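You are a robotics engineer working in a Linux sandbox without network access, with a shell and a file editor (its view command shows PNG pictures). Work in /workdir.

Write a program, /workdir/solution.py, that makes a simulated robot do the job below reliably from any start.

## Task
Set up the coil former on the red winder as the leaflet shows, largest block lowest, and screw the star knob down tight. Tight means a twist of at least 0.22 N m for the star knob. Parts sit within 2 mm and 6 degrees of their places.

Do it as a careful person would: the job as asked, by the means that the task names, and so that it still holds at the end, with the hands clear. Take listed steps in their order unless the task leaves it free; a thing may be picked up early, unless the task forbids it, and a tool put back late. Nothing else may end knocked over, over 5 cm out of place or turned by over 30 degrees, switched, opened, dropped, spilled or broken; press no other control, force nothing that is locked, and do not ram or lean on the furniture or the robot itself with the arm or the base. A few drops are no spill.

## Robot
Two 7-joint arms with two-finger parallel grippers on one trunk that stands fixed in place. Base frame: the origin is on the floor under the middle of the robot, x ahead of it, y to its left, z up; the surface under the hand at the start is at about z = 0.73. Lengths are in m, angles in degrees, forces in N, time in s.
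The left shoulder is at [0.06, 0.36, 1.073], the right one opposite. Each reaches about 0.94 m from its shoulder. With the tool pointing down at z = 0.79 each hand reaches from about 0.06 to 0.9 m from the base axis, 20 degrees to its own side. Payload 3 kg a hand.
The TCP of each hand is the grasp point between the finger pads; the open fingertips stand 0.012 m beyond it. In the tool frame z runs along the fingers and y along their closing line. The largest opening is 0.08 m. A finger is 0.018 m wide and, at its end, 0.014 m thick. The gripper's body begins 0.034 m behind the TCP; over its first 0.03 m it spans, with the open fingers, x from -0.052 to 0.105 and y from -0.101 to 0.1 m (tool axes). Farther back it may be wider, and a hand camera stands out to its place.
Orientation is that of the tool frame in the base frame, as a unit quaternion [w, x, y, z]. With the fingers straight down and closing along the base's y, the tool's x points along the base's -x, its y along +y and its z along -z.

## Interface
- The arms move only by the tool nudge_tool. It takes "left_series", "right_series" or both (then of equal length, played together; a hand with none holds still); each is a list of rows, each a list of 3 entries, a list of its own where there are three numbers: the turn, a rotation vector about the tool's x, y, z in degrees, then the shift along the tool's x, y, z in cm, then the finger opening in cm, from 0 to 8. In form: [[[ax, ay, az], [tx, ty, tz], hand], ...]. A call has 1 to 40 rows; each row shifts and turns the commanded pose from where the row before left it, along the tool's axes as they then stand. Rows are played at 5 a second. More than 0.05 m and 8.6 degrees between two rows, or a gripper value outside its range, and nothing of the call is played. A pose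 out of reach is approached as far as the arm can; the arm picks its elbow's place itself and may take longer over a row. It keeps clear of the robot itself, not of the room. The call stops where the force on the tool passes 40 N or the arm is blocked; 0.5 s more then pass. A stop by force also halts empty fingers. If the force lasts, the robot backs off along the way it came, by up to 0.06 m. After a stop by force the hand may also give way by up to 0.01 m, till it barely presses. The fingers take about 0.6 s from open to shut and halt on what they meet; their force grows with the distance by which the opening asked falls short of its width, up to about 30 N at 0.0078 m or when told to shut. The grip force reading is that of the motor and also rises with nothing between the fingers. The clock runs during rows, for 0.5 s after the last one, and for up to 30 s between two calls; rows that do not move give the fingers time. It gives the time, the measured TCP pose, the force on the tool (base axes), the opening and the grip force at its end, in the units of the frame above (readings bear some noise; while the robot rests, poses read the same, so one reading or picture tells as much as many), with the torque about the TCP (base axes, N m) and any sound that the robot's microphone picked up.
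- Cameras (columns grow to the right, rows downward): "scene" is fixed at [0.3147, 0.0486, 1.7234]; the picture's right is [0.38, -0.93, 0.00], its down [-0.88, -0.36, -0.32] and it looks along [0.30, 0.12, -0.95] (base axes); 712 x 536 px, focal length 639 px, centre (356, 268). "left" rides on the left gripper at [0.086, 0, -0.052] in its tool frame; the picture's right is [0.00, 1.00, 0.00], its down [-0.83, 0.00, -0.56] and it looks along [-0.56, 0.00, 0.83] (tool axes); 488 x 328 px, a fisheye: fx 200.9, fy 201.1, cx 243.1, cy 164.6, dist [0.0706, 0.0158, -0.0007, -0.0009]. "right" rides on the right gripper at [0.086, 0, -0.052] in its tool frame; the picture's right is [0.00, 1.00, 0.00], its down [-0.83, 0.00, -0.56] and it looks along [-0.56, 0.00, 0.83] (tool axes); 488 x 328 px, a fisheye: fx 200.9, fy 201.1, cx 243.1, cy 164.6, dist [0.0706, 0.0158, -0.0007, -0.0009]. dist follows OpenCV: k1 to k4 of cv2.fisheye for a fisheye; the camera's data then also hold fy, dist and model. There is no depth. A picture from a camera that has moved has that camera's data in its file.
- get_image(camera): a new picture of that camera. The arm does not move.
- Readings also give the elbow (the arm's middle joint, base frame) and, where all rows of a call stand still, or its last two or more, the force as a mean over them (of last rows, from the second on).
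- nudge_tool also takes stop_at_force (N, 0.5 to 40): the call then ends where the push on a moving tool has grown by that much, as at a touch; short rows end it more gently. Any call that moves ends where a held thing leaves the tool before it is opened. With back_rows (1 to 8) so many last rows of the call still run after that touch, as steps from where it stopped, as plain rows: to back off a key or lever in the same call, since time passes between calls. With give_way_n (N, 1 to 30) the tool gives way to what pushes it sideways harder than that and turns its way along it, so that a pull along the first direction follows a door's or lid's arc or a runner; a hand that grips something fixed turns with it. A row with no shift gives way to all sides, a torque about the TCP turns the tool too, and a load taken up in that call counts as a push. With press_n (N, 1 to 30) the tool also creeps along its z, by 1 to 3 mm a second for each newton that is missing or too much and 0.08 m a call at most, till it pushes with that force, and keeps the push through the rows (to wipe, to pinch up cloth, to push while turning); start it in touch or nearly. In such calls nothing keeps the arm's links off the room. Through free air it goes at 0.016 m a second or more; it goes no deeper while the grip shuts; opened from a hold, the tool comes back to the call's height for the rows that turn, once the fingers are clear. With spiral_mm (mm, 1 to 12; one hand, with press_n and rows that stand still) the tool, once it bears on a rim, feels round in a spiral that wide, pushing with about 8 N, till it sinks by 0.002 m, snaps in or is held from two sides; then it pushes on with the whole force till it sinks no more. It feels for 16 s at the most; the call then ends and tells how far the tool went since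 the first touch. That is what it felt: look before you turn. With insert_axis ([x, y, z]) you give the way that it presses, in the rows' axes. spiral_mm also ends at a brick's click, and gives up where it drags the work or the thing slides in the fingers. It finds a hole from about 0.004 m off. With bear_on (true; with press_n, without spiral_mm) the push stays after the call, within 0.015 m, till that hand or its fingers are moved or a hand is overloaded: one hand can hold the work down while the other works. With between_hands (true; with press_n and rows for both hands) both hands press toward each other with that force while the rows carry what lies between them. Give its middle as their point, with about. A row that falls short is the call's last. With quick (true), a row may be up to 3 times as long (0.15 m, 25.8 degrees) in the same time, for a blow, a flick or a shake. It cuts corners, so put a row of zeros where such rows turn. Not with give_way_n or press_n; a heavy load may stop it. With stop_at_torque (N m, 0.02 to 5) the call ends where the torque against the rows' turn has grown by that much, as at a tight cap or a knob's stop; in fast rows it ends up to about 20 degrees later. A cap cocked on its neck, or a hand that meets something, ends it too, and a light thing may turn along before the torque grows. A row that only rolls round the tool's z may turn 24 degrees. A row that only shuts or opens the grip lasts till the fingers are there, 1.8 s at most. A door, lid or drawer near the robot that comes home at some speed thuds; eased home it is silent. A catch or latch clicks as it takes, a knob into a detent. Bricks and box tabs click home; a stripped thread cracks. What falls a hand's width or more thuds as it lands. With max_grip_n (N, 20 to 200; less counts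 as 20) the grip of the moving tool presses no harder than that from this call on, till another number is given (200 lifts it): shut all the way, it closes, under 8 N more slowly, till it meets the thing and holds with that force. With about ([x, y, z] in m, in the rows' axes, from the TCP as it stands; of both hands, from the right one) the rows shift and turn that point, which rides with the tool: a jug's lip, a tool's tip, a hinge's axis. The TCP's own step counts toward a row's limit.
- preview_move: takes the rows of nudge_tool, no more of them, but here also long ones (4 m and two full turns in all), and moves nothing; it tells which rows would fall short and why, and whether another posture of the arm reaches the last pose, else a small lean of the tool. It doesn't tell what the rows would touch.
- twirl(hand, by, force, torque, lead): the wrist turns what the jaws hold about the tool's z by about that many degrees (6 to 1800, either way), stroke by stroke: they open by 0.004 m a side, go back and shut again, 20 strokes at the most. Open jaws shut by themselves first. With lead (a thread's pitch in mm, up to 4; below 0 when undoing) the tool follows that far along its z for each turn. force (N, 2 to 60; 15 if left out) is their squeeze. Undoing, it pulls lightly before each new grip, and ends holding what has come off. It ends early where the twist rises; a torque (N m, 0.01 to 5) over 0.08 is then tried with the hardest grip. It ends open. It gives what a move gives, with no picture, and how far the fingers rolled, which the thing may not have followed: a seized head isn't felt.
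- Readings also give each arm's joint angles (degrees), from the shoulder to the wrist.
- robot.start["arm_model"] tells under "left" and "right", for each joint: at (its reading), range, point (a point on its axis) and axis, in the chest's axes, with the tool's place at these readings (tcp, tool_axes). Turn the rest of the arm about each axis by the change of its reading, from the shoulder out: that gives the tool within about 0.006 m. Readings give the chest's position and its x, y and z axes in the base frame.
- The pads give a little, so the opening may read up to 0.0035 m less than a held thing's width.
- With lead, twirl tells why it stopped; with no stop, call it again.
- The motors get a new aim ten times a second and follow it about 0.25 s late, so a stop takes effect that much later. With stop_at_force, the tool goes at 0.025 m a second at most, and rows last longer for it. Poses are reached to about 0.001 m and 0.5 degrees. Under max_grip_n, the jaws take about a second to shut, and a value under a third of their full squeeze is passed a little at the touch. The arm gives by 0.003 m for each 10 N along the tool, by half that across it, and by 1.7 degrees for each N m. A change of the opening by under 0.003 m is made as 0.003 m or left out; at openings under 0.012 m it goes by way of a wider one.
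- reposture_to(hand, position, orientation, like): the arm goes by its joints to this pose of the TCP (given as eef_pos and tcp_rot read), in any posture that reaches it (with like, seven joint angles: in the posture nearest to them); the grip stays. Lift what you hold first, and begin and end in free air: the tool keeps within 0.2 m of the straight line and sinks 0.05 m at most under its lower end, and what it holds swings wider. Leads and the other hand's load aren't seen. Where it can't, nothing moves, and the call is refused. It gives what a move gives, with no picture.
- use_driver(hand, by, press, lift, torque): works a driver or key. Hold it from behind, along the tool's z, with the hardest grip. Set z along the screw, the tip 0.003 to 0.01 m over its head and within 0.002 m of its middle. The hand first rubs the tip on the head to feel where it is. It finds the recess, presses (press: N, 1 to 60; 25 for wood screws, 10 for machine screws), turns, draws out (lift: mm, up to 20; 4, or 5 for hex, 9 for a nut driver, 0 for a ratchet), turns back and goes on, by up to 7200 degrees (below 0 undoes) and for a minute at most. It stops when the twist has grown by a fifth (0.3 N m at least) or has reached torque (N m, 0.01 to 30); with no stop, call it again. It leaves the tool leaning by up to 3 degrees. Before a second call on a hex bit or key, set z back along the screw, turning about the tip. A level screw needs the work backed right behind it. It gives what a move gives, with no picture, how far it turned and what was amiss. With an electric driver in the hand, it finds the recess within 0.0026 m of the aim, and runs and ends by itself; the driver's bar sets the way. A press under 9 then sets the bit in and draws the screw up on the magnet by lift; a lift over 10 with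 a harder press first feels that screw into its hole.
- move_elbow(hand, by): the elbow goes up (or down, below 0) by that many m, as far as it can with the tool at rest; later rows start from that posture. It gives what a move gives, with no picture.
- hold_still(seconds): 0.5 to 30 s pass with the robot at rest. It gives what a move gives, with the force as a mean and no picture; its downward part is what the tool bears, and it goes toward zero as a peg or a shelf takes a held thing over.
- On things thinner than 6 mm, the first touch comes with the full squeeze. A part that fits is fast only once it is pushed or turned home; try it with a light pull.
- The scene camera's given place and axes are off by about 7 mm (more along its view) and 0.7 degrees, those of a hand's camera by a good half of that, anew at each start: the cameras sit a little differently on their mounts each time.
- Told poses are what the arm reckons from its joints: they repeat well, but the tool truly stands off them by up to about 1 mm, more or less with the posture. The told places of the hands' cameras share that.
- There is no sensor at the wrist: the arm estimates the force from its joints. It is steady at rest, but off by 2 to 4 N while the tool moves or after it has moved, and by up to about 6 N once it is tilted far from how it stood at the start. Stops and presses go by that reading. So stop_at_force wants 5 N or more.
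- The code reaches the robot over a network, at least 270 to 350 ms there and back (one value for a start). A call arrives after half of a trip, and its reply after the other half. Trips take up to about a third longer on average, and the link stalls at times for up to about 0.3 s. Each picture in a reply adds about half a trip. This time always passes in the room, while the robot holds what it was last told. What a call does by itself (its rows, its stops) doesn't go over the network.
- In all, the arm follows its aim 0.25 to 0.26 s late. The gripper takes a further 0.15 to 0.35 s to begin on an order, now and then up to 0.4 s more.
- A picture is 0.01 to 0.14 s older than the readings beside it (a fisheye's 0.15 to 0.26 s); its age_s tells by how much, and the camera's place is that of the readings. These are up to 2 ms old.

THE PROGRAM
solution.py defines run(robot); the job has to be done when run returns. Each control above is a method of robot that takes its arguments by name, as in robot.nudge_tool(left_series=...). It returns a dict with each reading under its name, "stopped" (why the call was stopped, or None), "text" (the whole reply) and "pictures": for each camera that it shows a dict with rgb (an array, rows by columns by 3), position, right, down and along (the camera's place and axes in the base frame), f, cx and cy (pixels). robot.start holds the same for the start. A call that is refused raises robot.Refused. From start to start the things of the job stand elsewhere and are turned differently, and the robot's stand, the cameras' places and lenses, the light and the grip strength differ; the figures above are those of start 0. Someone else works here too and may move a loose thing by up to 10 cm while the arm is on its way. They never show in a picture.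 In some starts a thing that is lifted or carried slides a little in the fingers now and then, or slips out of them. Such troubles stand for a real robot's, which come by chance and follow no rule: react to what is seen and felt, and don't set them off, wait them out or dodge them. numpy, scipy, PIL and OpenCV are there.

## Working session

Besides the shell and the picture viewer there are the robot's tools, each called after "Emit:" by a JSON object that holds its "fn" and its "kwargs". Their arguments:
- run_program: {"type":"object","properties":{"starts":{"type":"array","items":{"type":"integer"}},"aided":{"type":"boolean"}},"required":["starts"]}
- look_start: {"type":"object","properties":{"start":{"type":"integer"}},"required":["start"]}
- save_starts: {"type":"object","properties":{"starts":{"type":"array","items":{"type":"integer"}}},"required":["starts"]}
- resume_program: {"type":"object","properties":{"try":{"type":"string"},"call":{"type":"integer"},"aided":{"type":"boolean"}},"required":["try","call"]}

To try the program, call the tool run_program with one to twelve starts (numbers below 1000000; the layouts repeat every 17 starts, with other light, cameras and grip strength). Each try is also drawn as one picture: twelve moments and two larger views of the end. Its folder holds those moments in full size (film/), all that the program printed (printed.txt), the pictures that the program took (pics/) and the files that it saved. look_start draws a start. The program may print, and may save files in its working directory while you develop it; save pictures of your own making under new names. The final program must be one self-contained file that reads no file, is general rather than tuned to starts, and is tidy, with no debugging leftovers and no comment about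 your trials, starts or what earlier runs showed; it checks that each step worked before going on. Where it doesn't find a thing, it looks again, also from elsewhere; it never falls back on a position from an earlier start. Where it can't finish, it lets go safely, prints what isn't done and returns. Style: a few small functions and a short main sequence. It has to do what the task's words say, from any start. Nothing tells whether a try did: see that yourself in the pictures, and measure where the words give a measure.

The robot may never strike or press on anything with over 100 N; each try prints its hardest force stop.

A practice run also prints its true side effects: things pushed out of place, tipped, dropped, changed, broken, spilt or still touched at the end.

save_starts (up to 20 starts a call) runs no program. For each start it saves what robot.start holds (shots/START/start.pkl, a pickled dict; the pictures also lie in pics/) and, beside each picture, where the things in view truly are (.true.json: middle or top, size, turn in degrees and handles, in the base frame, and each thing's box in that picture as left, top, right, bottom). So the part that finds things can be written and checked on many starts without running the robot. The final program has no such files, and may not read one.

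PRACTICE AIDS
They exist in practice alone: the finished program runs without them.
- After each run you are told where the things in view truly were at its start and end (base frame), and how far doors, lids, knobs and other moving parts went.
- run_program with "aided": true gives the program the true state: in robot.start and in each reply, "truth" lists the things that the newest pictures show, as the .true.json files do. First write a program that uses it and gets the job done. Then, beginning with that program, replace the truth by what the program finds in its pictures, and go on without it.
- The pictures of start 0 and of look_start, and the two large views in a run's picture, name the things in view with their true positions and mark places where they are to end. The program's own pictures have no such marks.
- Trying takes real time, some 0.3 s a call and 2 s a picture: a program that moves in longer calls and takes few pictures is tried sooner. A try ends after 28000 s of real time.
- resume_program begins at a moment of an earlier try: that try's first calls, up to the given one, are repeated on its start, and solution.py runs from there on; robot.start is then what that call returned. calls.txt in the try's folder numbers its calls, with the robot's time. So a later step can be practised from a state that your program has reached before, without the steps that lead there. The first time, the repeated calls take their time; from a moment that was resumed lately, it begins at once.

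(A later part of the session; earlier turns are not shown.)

View /workdir/dev/m1.png

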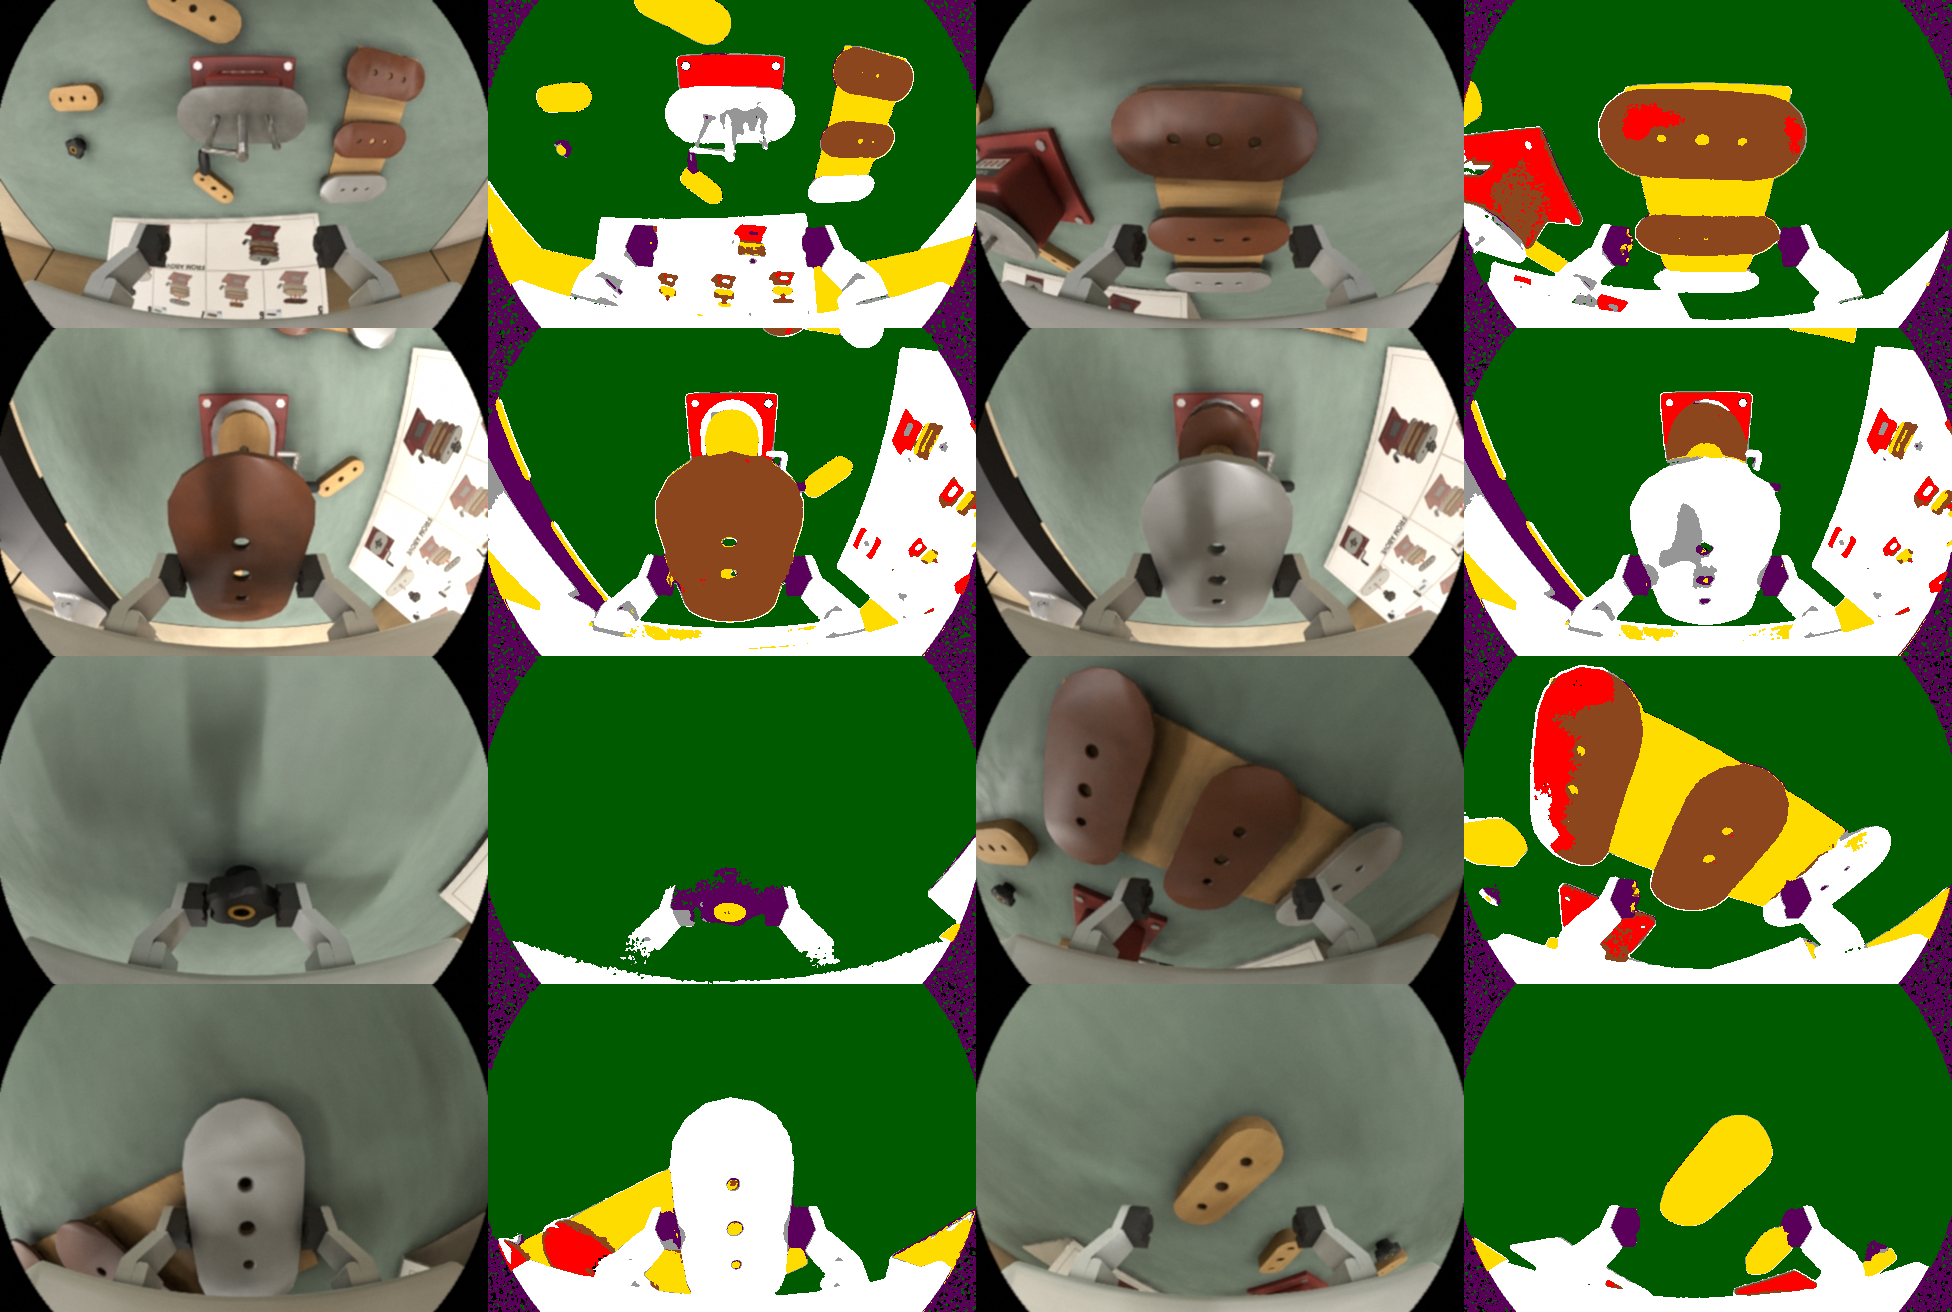

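```bash
cd /workdir && ls . dev runs && cat solution.py
```

```text
.:
dev
pics
runs
shots
solution.py
start0

dev:
base.py
geo.py
m1.png
m2.png
m3.png
mont.py
off.py
t1.py
t2.py
t3.py
t4.py
t5.py
t6.py
t7.py
t8.py
t9.py
truth.py

runs:
002_start0
003_start0
004_start1
005_start0
006_start0
007_start0
008_start0
009_start0
010_start8
"""Stacks the coil former on the red winder and screws the star knob tight.

Things are found by fitting their shapes to the hand cameras' pictures. Poses
are 4 x 4 matrices in the base frame; lengths are in m and angles in degrees.
"""
from collections import namedtuple
from functools import lru_cache
from itertools import product

import cv2
import numpy as np
from numpy.linalg import inv, norm
from scipy.optimize import least_squares
from scipy.spatial.transform import Rotation

TABLE_ABOUT = 0.73
RACK, FACEPLATE, PIN_TOP, STUD_TOP = 0.014, 0.072, 0.132, 0.146  # over the table
TRAVEL = STUD_TOP + 0.05  # height of the TCP at which a load clears everything
FINGERTIP, WIDEST = 0.0126, 0.08
STRETCH = 0.703  # from shoulder to wrist, with the elbow still bent
SPIRAL_TRAVEL = 0.08
THREAD_MM = 1.25
TIGHT_NM, AIM_NM = 0.22, 0.38

# How far a pose may be from its guess: shifts and turns in the thing's own axes.
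LYING = np.array([0.005, 0.005, 0.0005, 0.5, 0.5, 8])
LEANING = np.array([0.005, 0.005, 0.004, 8, 6, 8])
HELD = np.array([0.005, 0.002, 0.003, 3, 6, 6])
THREADED = np.array([0.001, 0.001, 0.005, 2, 2, 1])


class Unfinished(Exception):
    """The job cannot be taken any further."""


class Setback(Exception):
    """A step went wrong, and can be tried again after a fresh look."""


# ---------------------------------------------------------------- geometry

def frame(place=(0, 0, 0), turn=(0, 0, 0)):
    """Pose, or stack of poses, from a place and a rotation vector."""
    place, turn = np.broadcast_arrays(np.array(place, float), np.array(turn, float))
    pose = np.tile(np.eye(4), place.shape[:-1] + (1, 1))
    pose[..., :3, :3] = Rotation.from_rotvec(turn.copy(), degrees=True).as_matrix()
    pose[..., :3, 3] = place
    return pose


def spin(x=0, y=0, z=0):
    return frame(turn=(x, y, z))


def shift(x=0, y=0, z=0):
    return frame((x, y, z))


def turn_of(pose):
    return Rotation.from_matrix(pose[:3, :3]).as_rotvec(degrees=True)


def yaw_of(pose):
    return np.degrees(np.arctan2(pose[1, 0], pose[0, 0]))


def tilt_of(pose):
    return np.degrees(np.arccos(np.clip(pose[2, 2], -1, 1)))


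def apart(a, b):
    return norm(a[:3, 3] - b[:3, 3])


def placed(pose, points):
    return points @ np.swapaxes(pose[..., :3, :3], -1, -2) + pose[..., None, :3, 3]


DOWN = spin(y=180)


def tool_at(place, yaw=0, pitch=0, roll=0):
    """Tool pose with the fingers down; pitch raises the hand's camera."""
    return frame(place, (0, 0, yaw)) @ DOWN @ spin(y=pitch) @ spin(x=roll)


Slab = namedtuple("Slab", "length width low high x y radius", defaults=(0, 0, 0))


def gap(slabs, points):
    """Distance of points from slabs, each taken to reach all the way down."""
    least = np.inf
    for s in slabs:
        dx = abs(points[:, 0] - s.x) - s.length / 2 + s.radius
        dy = abs(points[:, 1] - s.y) - s.width / 2 + s.radius
        side = np.where((dx > 0) & (dy > 0), np.hypot(dx, dy), np.maximum(dx, dy)) - s.radius
        least = min(least, np.maximum(side, points[:, 2] - s.high).min())
    return least


def hidden(solids, points, eye):
    """Which points have one of the (slabs, pose) between them and the eye."""
    out = np.zeros(len(points), bool)
    for slabs, pose in solids:
        local = placed(inv(pose), points).T
        way = placed(inv(pose), eye[None]).T - local + 1e-9
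        for s in slabs:
            a = (np.c_[[s.x - s.length / 2, s.y - s.width / 2, s.low]] - local) / way
            b = (np.c_[[s.x + s.length / 2, s.y + s.width / 2, s.high]] - local) / way
            enter, leave = np.minimum(a, b).max(0), np.maximum(a, b).min(0)
            out |= (enter > 1e-3) & (enter < np.minimum(leave, 1))
    return out


# ------------------------------------------------------------------ shapes

def stadium(length, width):
    angle = np.radians(np.linspace(-90, 90, 9))
    end = np.c_[length - width + width * np.cos(angle), width * np.sin(angle)] / 2
    return np.r_[end, -end]


def rectangle(length, width):
    return np.array([[1, -1], [1, 1], [-1, 1], [-1, -1]]) * [length / 2, width / 2]


def circle(radius, centre=(0, 0), lobes=0.0, corners=12):
    angle = np.arange(corners) * 2 * np.pi / corners
    radii = radius / np.cos(np.pi / corners) + lobes * np.cos(5 * angle)
    return np.c_[radii * np.cos(angle), radii * np.sin(angle)] + centre


def rim(outline, z, wall=0.0, spacing=0.005):
    """Edge samples: point, outward normal, and height of the wall's other rim."""
    rows = []
    for a, b in zip(outline, np.roll(outline, -1, 0)):
        count, (dx, dy) = int(norm(b - a) / spacing) + 1, (b - a) / norm(b - a)
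        rows += [[*(a + (b - a) * (i + 0.5) / count), z, dy, -dx, 0, wall] for i in range(count)]
    return np.array(rows)


def prism(outline, low, high):
    return np.r_[rim(outline, high, low - high), rim(outline, low, high - low)]


class Shape:
    """A thing's colour, visible edges and bulk, in its own axes."""

    def __init__(self, name, colour, outline, low, high, slabs, details=(), margin=0.002):
        self.name, self.colour, self.slabs, self.top = name, colour, slabs, high
        self.length, self.width = np.ptp(outline, axis=0)
        self.bottom = min(s.low for s in slabs)
        self.hull = prism(outline, low, high)[:, :3]
        self.edges = np.vstack([prism(outline, low, high), *details])
        # Colour probes: just inside the outline, and just outside its two rims.
        ring = rim(outline, 0)
        ring = ring[np.linspace(0, len(ring), 30, endpoint=False).astype(int)]
        self.probes = np.vstack([ring[:, :3] + out * margin * ring[:, 3:6] + [0, 0, z]
                                 for out, z in ((-1, (low + high) / 2), (1, low), (1, high))])


def holed_part(name, colour, length, width, height):
    top = height / 2
    holes = [rim(circle(r, (x, 0)), top) for x, r in ((-0.024, 0.0036), (0, 0.0045), (0.024, 0.0036))]
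    slab = Slab(length, width, -top, top, radius=width / 2)
    return Shape(name, colour, stadium(length, width), -top, top, [slab], holes)


STACK = [holed_part("large block", "wood", 0.112, 0.044, 0.016),
         holed_part("first divider", "brown", 0.128, 0.058, 0.004),
         holed_part("medium block", "wood", 0.094, 0.036, 0.016),
         holed_part("second divider", "brown", 0.128, 0.058, 0.004),
         holed_part("small block", "wood", 0.076, 0.028, 0.016),
         holed_part("cheek plate", "pale", 0.128, 0.058, 0.006)]
KNOB = Shape("star knob", "black", circle(0.017, lobes=0.002, corners=40), -0.0005, 0.0095,
             [Slab(0.034, 0.034, -0.0005, 0.0115, radius=0.013), Slab(0.02, 0.02, -0.0115, 0, radius=0.01)],
             [prism(circle(0.01), -0.0115, -0.002), rim(circle(0.007, corners=24), 0.0115),
              rim(circle(0.0035), 0.0115)])
WINDER = Shape("winder", "pale", stadium(0.128, 0.058), FACEPLATE - 0.006, FACEPLATE,
               [Slab(0.124, 0.104, 0, 0.008), Slab(0.088, 0.072, 0, 0.06),  # base, housing
                Slab(0.114, 0.094, 0, 0.0125),  # bolt heads
                Slab(0.128, 0.058, FACEPLATE - 0.006, FACEPLATE, radius=0.029),
                Slab(0.056, 0.01, FACEPLATE, PIN_TOP), Slab(0.012, 0.012, FACEPLATE, STUD_TOP),
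                Slab(0.008, 0.03, 0.035, 0.043, 0, 0.05),  # crank: shaft, arm, handle
                Slab(0.058, 0.008, 0.024, 0.043, 0.025, 0.062),
                Slab(0.016, 0.042, 0.019, 0.036, 0.052, 0.083)],
               [prism(rectangle(0.1238, 0.104), 0.0015, 0.008),
                *(rim(circle(0.00485, bolt), 0.0129) for bolt in rectangle(0.104, 0.084))])
LEAFLET = Shape("leaflet", "pale", rectangle(0.42, 0.3), -0.001, 0,
                [Slab(0.44, 0.32, -0.002, 0.008)], margin=0.006)


def resting_poses(shape):
    """The ways a thing can rest over a point of the table."""
    if shape is LEAFLET:
        return [spin(x=60) @ shift(y=shape.width / 2)]
    flat = shift(z=-shape.bottom)
    return [flat] if shape is WINDER else [flat, shift(z=RACK) @ flat]


def hand_slabs(opening):
    """The gripper in tool axes; its camera sees the first five slabs."""
    fingers = [slab for side in (1, -1) for slab in (
        Slab(0.019, 0.014, -0.012, FINGERTIP, 0, side * (opening / 2 + 0.007)),
        Slab(0.021, 0.024, -0.034, -0.008, 0, side * (opening / 2 + 0.016)))]
    return fingers + [Slab(0.042, 0.206, -0.06, -0.034), Slab(0.064, 0.208, -0.15, -0.06),
                      Slab(0.11, 0.11, -0.28, -0.1), Slab(0.026, 0.08, -0.115, -0.055, -0.04),
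                      Slab(0.05, 0.016, -0.115, -0.06, 0.055), Slab(0.04, 0.03, -0.085, -0.037, 0.092)]


@lru_cache
def hand_points(opening):
    points = []
    for s in hand_slabs(opening):
        spans = [(s.x - s.length / 2, s.x + s.length / 2), (s.y - s.width / 2, s.y + s.width / 2),
                 (s.low, s.high)]
        spacing = 0.009 if s.high > -0.05 else 0.02
        grid = np.array(list(product(*(np.linspace(a, b, int((b - a) / spacing) + 2) for a, b in spans))))
        points.append(grid[((grid == grid.min(0)) | (grid == grid.max(0))).any(1)])
    return np.vstack(points)


# ------------------------------------------------------------------ vision

def colour_masks(rgb):
    """Sorts pixels by their colour relative to the green mat."""
    logs = np.log(cv2.GaussianBlur(rgb, (0, 0), 0.7) + 8)
    tones = np.dstack([logs[..., 0] - logs[..., 1], logs[..., 2] - logs[..., 1], logs.mean(2)])
    lit = cv2.blur(tones, (7, 7))[tones[..., 2] > 4]
    redness = lit[:, 0] + lit[:, 1] / 2
    mat = np.median(lit[redness < np.percentile(redness, 30)], axis=0)
    red, blue, light = np.moveaxis(tones - mat - [0.115, 0.05, 0], 2, 0)
    hue, strength = np.degrees(np.arctan2(-blue, red)), np.hypot(red, blue)
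    green = (red < -0.055) | ((red < -0.03) & (blue < -0.03))
    vivid = ~green & (strength > 0.12)
    grey = ~green & ~vivid
    return {"mat": green, "pale": grey & (light > -0.55), "black": grey & (light < -0.28),
            "red": vivid & (abs(hue) < 11), "brown": vivid & (hue > 11) & (hue < 43),
            "wood": vivid & (hue > 43) & (hue < 90)}


class View:
    """A hand camera's picture, with the state of that hand."""

    def __init__(self, picture, mount, tool, opening):
        self.rgb = picture["rgb"].astype(np.float32)
        self.masks = colour_masks(self.rgb)
        self.mount, self.tool = mount, tool
        self.hand = (hand_slabs(opening)[:5], tool)
        axes = Rotation.from_matrix(np.c_[picture["right"], picture["down"], picture["along"]])
        self.told = frame(picture["position"], axes.as_rotvec(degrees=True))
        self.focal = np.array([picture["f"], picture["fy"]])
        self.centre = np.array([picture["cx"], picture["cy"]])
        self.lens = [*picture["dist"][::-1], 1]

    @property
    def camera(self):
        return self.told @ self.mount

    def pixels(self, points, correction=np.eye(4)):
        local = placed(inv(self.camera @ correction), points)
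        side = np.hypot(local[..., :1], local[..., 1:2]) + 1e-12
        angle = np.minimum(np.arctan2(side, local[..., 2:]), 1.6)
        return local[..., :2] / side * angle * np.polyval(self.lens, angle ** 2) * self.focal + self.centre

    def points(self, pixels, z):
        """Where the pixels' rays come down to the height z."""
        flat = (pixels - self.centre) / self.focal + 1e-9
        side, angles = norm(flat, axis=1, keepdims=True), np.linspace(0, 1.5, 200)
        angle = np.interp(side, angles * np.polyval(self.lens, angles ** 2), angles)
        rays = np.c_[flat / side * np.sin(angle), np.cos(angle)] @ self.camera[:3, :3].T
        return self.camera[:3, 3] + rays * abs(self.camera[2, 3] - z) / np.maximum(-rays[:, 2:], 0.05)

    def covers(self, pixels):
        off = pixels - self.centre
        return (abs(off[..., 1]) < self.rgb.shape[0] / 2 - 5) & (norm(off, axis=-1) < 0.475 * self.rgb.shape[1])

    def evidence(self, colour, solids, z):
        """Per pixel: 1 for that colour, -1 for another, 0 where the height z is out of sight."""
        grid = np.dstack(np.meshgrid(*(np.arange(0.5, n, 2) for n in self.rgb.shape[1::-1])))
        blocked = hidden([self.hand, *solids], self.points(grid.reshape(-1, 2), z), self.camera[:3, 3])
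        clear = np.float32(self.covers(grid) & ~blocked.reshape(grid.shape[:2]))
        clear = cv2.erode(clear, np.ones((3, 3)))
        return cv2.resize(clear, self.rgb.shape[1::-1]) * np.float32(2 * self.masks[colour] - 1)


def read(image, pixels, mode=cv2.INTER_LINEAR):
    return cv2.remap(image, np.float32(pixels), None, mode)


def match(shape, poses, sights):
    """How well the shape at each pose fits the colours in (view, evidence); 1 at best."""
    total = seen = 0
    for view, evidence in sights:
        inside, low, high = np.split(read(evidence, view.pixels(placed(poses, shape.probes))), 3, axis=1)
        outside = np.minimum(low, high)
        weight = abs(inside * outside) > 0
        total, seen = total + (weight * (inside - outside)).mean(1) / 2, seen + weight.mean(1)
    return total / np.maximum(seen, 0.6)


def climb(shape, poses, spread, sights):
    """Random local search from the given poses for the best colour match."""
    random = np.random.default_rng(0)
    for scale in (1, 1, 0.7, 0.5, 0.35, 0.2):
        best = poses[np.argsort(-match(shape, poses, sights), kind="stable")[:8]]
        steps = random.normal(size=(320, 6)) * spread * scale
        poses = np.r_[best, np.resize(best, (320, 4, 4)) @ frame(steps[:, :3], steps[:, 3:])]
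    return poses[match(shape, poses, sights).argmax()]


def find_edges(view, shape, pose, solids, reach):
    """Pairs the visible edge samples with the picture's edges within reach of them."""
    eye = view.camera[:3, 3]
    local, outward, wall = shape.edges[:, :3], shape.edges[:, 3:6], shape.edges[:, 6]
    sight = placed(inv(pose), eye[None]) - local
    wall_seen = (wall != 0) & ((sight * outward).sum(1) > 0)
    pixels, ahead, twin = (view.pixels(placed(pose, local + step)) for step in (
        0, 1e-4 * np.cross([0, 0, 1], outward), np.outer(wall, [0, 0, 1])))
    across = (ahead - pixels)[:, ::-1] * [1, -1] / norm(ahead - pixels, axis=1, keepdims=True)
    # Two rims that are too close to tell apart count as one vague edge between them.
    between = abs(((twin - pixels) * across).sum(1))
    merged = wall_seen & (between < 3.5)
    local = local + np.outer(merged * wall / 2, [0, 0, 1])
    pixels = view.pixels(placed(pose, local))
    seen = (wall_seen | ((sight[:, 2] > 0) == (wall <= 0))) & view.covers(pixels)
    seen &= ~hidden([view.hand, (shape.slabs, pose), *solids], placed(pose, local), eye)

    span = max(reach * view.focal[0] / norm(sight, axis=1).mean(), 1.2 + reach * 600)
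    steps = np.arange(-span - 1, span + 1, 0.25)
    profile = read(view.rgb, pixels[:, None] + across[:, None] * steps[:, None], cv2.INTER_CUBIC)
    slope, steps = norm(profile[:, 4:] - profile[:, :-4], axis=2), steps[3:-3]
    before, here, after = slope[:, :-2], slope[:, 1:-1], slope[:, 2:]
    peaks = here * (here >= before) * (here > after)
    best = np.arange(len(peaks)), (peaks * np.exp(-(steps / span) ** 2)).argmax(1)
    finer = (before - after)[best] / ((before - 2 * here + after)[best] - 1e-6) / 8
    found = pixels + across * (steps[best[1]] + finer.clip(-0.2, 0.2))[:, None]
    weight = ((peaks[best] - 5) / 20).clip(0, 1) / (0.3 + merged * between / 3)
    return local[seen], found[seen], across[seen], weight[seen]


def fit(shape, guess, pose, spread, views, solids, calibrate=False):
    """Fits the shape's edges, and with calibrate the camera's place on its mount as well.

    Returns the pose and the share of the visible edges that the pictures bear out.
    """
    def misses(x):
        moved, correction = guess @ frame(x[:3], x[3:6]), frame(x[6:9], x[9:]) if calibrate else np.eye(4)
        return np.concatenate([((view.pixels(placed(moved, local), correction) - found) * across).sum(1)
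                               for view, (local, found, across, _) in zip(views, edges)])

    scale = np.r_[spread, [0.004] * 3 + [0.5] * 3] if calibrate else spread
    for reach in (0.003, 0.002, 0.001, 0.0005, 0.0005):
        edges = [find_edges(view, shape, pose, solids, reach) for view in views]
        weight = np.concatenate([e[3] for e in edges])
        off = inv(guess) @ pose
        x = np.r_[off[:3, 3], turn_of(off), np.zeros(6)][:len(scale)]
        x = scale * least_squares(lambda u: np.r_[misses(u * scale) * weight, 2 * u], x / scale,
                                  loss="soft_l1" if reach > 0.001 else "cauchy", f_scale=1.5, max_nfev=12).x
        good = (abs(misses(x)) < 1.2) & (weight > 0.2)
        pose = guess @ frame(x[:3], x[3:6])
        if calibrate:
            views[0].mount[:] = views[0].mount @ frame(x[6:9], x[9:])
    return pose, good.sum() / max(len(good), 20)


def locate(shape, guesses, spread, views, solids):
    """The shape's pose near one of the guesses and how well it fits; (None, 0) if it isn't there."""
    guesses = np.array(guesses)
    z = guesses[:, 2, 3].min() + (FACEPLATE if shape is WINDER else 0)
    sights = [(view, view.evidence(shape.colour, solids, z)) for view in views]
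    guess = guesses[match(shape, guesses, sights).argmax()]
    pose = climb(shape, guess[None], spread, sights)
    pose, support = fit(shape, guess, pose, spread, views, solids)
    colours = match(shape, pose[None], sights)[0]
    return (pose, colours + support) if min(colours, support) > 0.5 and colours + support > 1.25 else (None, 0)


def candidates(shape, view, solids, table):
    """The few best resting poses of the shape anywhere in a view, as (match, pose)."""
    evidence = view.evidence(shape.colour, solids, table - 0.001)
    dense = cv2.blur(np.float32(evidence > 0), (5, 5)) > (0.3 if shape is KNOB else 0.6)
    pixels, out = np.argwhere(dense)[:, ::-1], []
    cell = 0.02 if shape is LEAFLET else 0.006
    yaws = np.arange(0, 72, 18) if shape is KNOB else np.arange(-180, 0, 12)
    for rest in resting_poses(shape):
        spots = view.points(pixels, table + rest[2, 3] + shape.top)[:, :2]
        spots = spots[norm(spots - view.camera[:2, 3], axis=1) < 0.65]
        spots = np.unique(np.round(spots / cell), axis=0)[:30000] * cell
        if len(spots):
            places = frame(np.c_[spots, np.full(len(spots), table)])
            poses = [places @ spin(z=yaw) @ rest for yaw in yaws]
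            scores = np.concatenate([match(shape, p, [(view, evidence)]) for p in poses])
            poses = np.concatenate(poses)
            for _ in range(3):
                out.append((scores.max(), poses[scores.argmax()]))
                scores[norm(poses[:, :3, 3] - out[-1][1][:3, 3], axis=1) < shape.width] = 0
    return [(score, pose) for score, pose in out if score > 0.35]
```

```bash
cd /workdir; cat dev/off.py; cat dev/t9.py; cat dev/base.py; cat dev/truth.py; cat dev/mont.py
```

```text
import sys,pickle,time
sys.path.insert(0,'/workdir');sys.path.insert(0,'/workdir/dev')
from solution import *
import solution as S
from truth import start,things,winder
from mont import mont
np.set_printoptions(precision=2,suppress=True,linewidth=170)
def tp(s,h):
    w,x,y,z=s[h+'_tcp_rot'];return frame(s[h+'_eef_pos'],Rotation.from_quat([x,y,z,w]).as_rotvec(degrees=True))
def load(run,mount=None):
    mount=np.eye(4) if mount is None else mount
    return [View(r['pictures']['left'],mount,tp(s,'left'),s['left_width']) for s,r in pickle.load(open(f'/workdir/runs/{run}/log.pkl','rb')) if 'left' in r['pictures']]
COL={'mat':(0,90,0),'pale':(255,255,255),'black':(90,0,90),'red':(0,0,255),'brown':(30,70,140),'wood':(0,220,255)}
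def labels(v):
    im=np.zeros(v.rgb.shape,np.uint8)
    for k,c in COL.items(): im[v.masks[k]]=c
    im[v.masks['pale']&v.masks['black']]=(150,150,150)
    return im
def draw(v,items,k=2,solids=()):
    im=cv2.resize(v.rgb[...,::-1].astype(np.uint8),None,fx=k,fy=k,interpolation=cv2.INTER_CUBIC)
    for sh,p in items:
        if p is None: continue
        l,f,a,w=find_edges(v,sh,p,solids,.0005)
        for u,g,n,ww in zip(v.pixels(placed(p,l)),f,a,w):
            cv2.circle(im,tuple(((u+.5)*k).astype(int)),1 if k>2 else 0,(0,255,0) if abs((u-g)@n)<1.2 and ww>.2 else (255,0,255),-1)
    return im
def sp(p): return 'None' if p is None else f"{p[:3,3]*1000} yaw {yaw_of(p):.1f} tilt {tilt_of(p):.1f}"
from off import *
V=load('003_start0');W=frame([.632,.223,.731],(0,0,-92))
t=time.time();W,s=fit(WINDER,W,W,np.array([.01,.01,.01,.02,.02,5]),V[:12],[],True);print(sp(W),s,V[0].mount[:3,3]*1000,turn_of(V[0].mount),time.time()-t)
for sh in [WINDER,LEAFLET,*STACK[:3],*STACK[4:],KNOB]:
    sol=[] if sh is WINDER else [(WINDER.slabs,W)]
    t=time.time();c=candidates(sh,V[0],sol,.73);print(sh.name,round(time.time()-t,2))
    for s,p in sorted(c,key=lambda c:-c[0])[:3]:
        t=time.time();q,f=locate(sh,[p],LYING,V[:2],sol);print('   ',round(s,2),p[:3,3],sp(q),round(f,2),round(time.time()-t,2))
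U=load('007_start0',V[0].mount);X=load('010_start8')
ims=[]
for v in [V[1],V[15],U[10],U[38],U[-2],X[0],X[7],X[9]]: ims+=[v.rgb[...,::-1].astype(np.uint8),labels(v)]
mont(ims,'/workdir/dev/m1.png',4,1)
import numpy as np, pickle, time
from scipy.spatial.transform import Rotation as Rot
np.set_printoptions(suppress=True)
DOWN=np.diag([-1.,1,-1])
def down(yaw,pitch=0,roll=0): return Rot.from_euler('z',yaw,degrees=True).as_matrix()@DOWN@Rot.from_euler('YX',[pitch,roll],degrees=True).as_matrix()
def pose(s,h):
    q=s[h+'_tcp_rot']; return np.array(s[h+'_eef_pos']),Rot.from_quat([*q[1:],q[0]]).as_matrix()
class A:
    def __init__(s,robot,h='left'):
        s.r=robot;s.h=h;s.S=robot.start;s.log=[];s.cmd=pose(s.S,h);s.w=8
    def rep(s,tag=''):
        p1,R1=pose(s.S,s.h);p,R=s.cmd;h=s.h
        print(tag,p1,np.round((p1-p)*1000,1),np.round(Rot.from_matrix(R.T@R1).as_rotvec(degrees=True),1),'F',s.S[h+'_contact_force'],'M',s.S[h+'_moment'],s.S[h+'_width'],s.S[h+'_gripper_force'],(s.S['stopped'] or '')[:75],
          {k:v for k,v in s.S.items() if not k.startswith(('left_','right_','chest','left j','right j','stop')) and k not in('stopped','text','time','truth','pictures')} or '')
    def go(s,p=None,R=None,w=None,step=.04,still=0,rebase=False,**kw):
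        p0,R0=pose(s.S,s.h) if rebase else s.cmd
        p=p0 if p is None else np.array(p,float);R=R0 if R is None else R
        if w is not None: s.w=w
        rv=Rot.from_matrix(R0.T@R).as_rotvec(degrees=True)
        n=int(max(np.linalg.norm(p-p0)/step,np.linalg.norm(rv)/8))+1
        rows=[];Rk=R0
        for i in range(n):
            rows.append([list(rv/n),list(Rk.T@(p-p0)/n*100),s.w]); Rk=Rk@Rot.from_rotvec(rv/n,degrees=True).as_matrix()
        rows+=[[[0,0,0],[0,0,0],s.w]]*still
        s.S=s.r.nudge_tool(**{s.h+'_series':rows},**kw);s.cmd=(p,R);s.rep('go')
        if s.S['stopped'] or 'press_n' in kw: s.cmd=pose(s.S,s.h)
    def by(s,d,**kw): s.go(s.cmd[0]+d,**kw)
    def hold(s,t=.5): s.S=s.r.hold_still(seconds=t);s.rep(' h')
    def snap(s,c=None):
        r=s.r.get_image(camera=c or s.h);s.log.append((s.S,r));pickle.dump(s.log,open('log.pkl','wb'));return r
    def truth(s,name):
        t=[t for t in s.snap('scene')['truth']+s.snap()['truth'] if name in t['name']][0];print('   T',t['centre'],t['yaw'],t['tilt']);return np.array(t['centre']),t['yaw']
import json,pickle,numpy as np
def start(s): return pickle.load(open(f'/workdir/shots/{s}/start.pkl','rb'))
def things(s): return json.load(open(f'/workdir/shots/{s%17}/pics/000_scene.true.json'))['things']
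def winder(s):
    c=np.mean([t['centre'] for t in things(s) if 'plate' in t['name']],0)
    return np.array([round((c[0]-.68)/.05)*.05+.63,round((c[1]-.41)/.05)*.05+.22,.73])
import sys,cv2,numpy as np
def mont(files,out,cols=3,scale=1.0):
    ims=[cv2.imread(f) if isinstance(f,str) else f for f in files]
    ims=[cv2.resize(i,None,fx=scale,fy=scale,interpolation=cv2.INTER_CUBIC if scale>1 else cv2.INTER_AREA) for i in ims]
    h=max(i.shape[0] for i in ims);w=max(i.shape[1] for i in ims)
    rows=(len(ims)+cols-1)//cols
    M=np.zeros((rows*h,cols*w,3),np.uint8)
    for k,i in enumerate(ims):
        M[k//cols*h:k//cols*h+i.shape[0],k%cols*w:k%cols*w+i.shape[1]]=i
    cv2.imwrite(out,M)
if __name__=='__main__':
    mont(sys.argv[4:],sys.argv[1],int(sys.argv[2]),float(sys.argv[3]))
```

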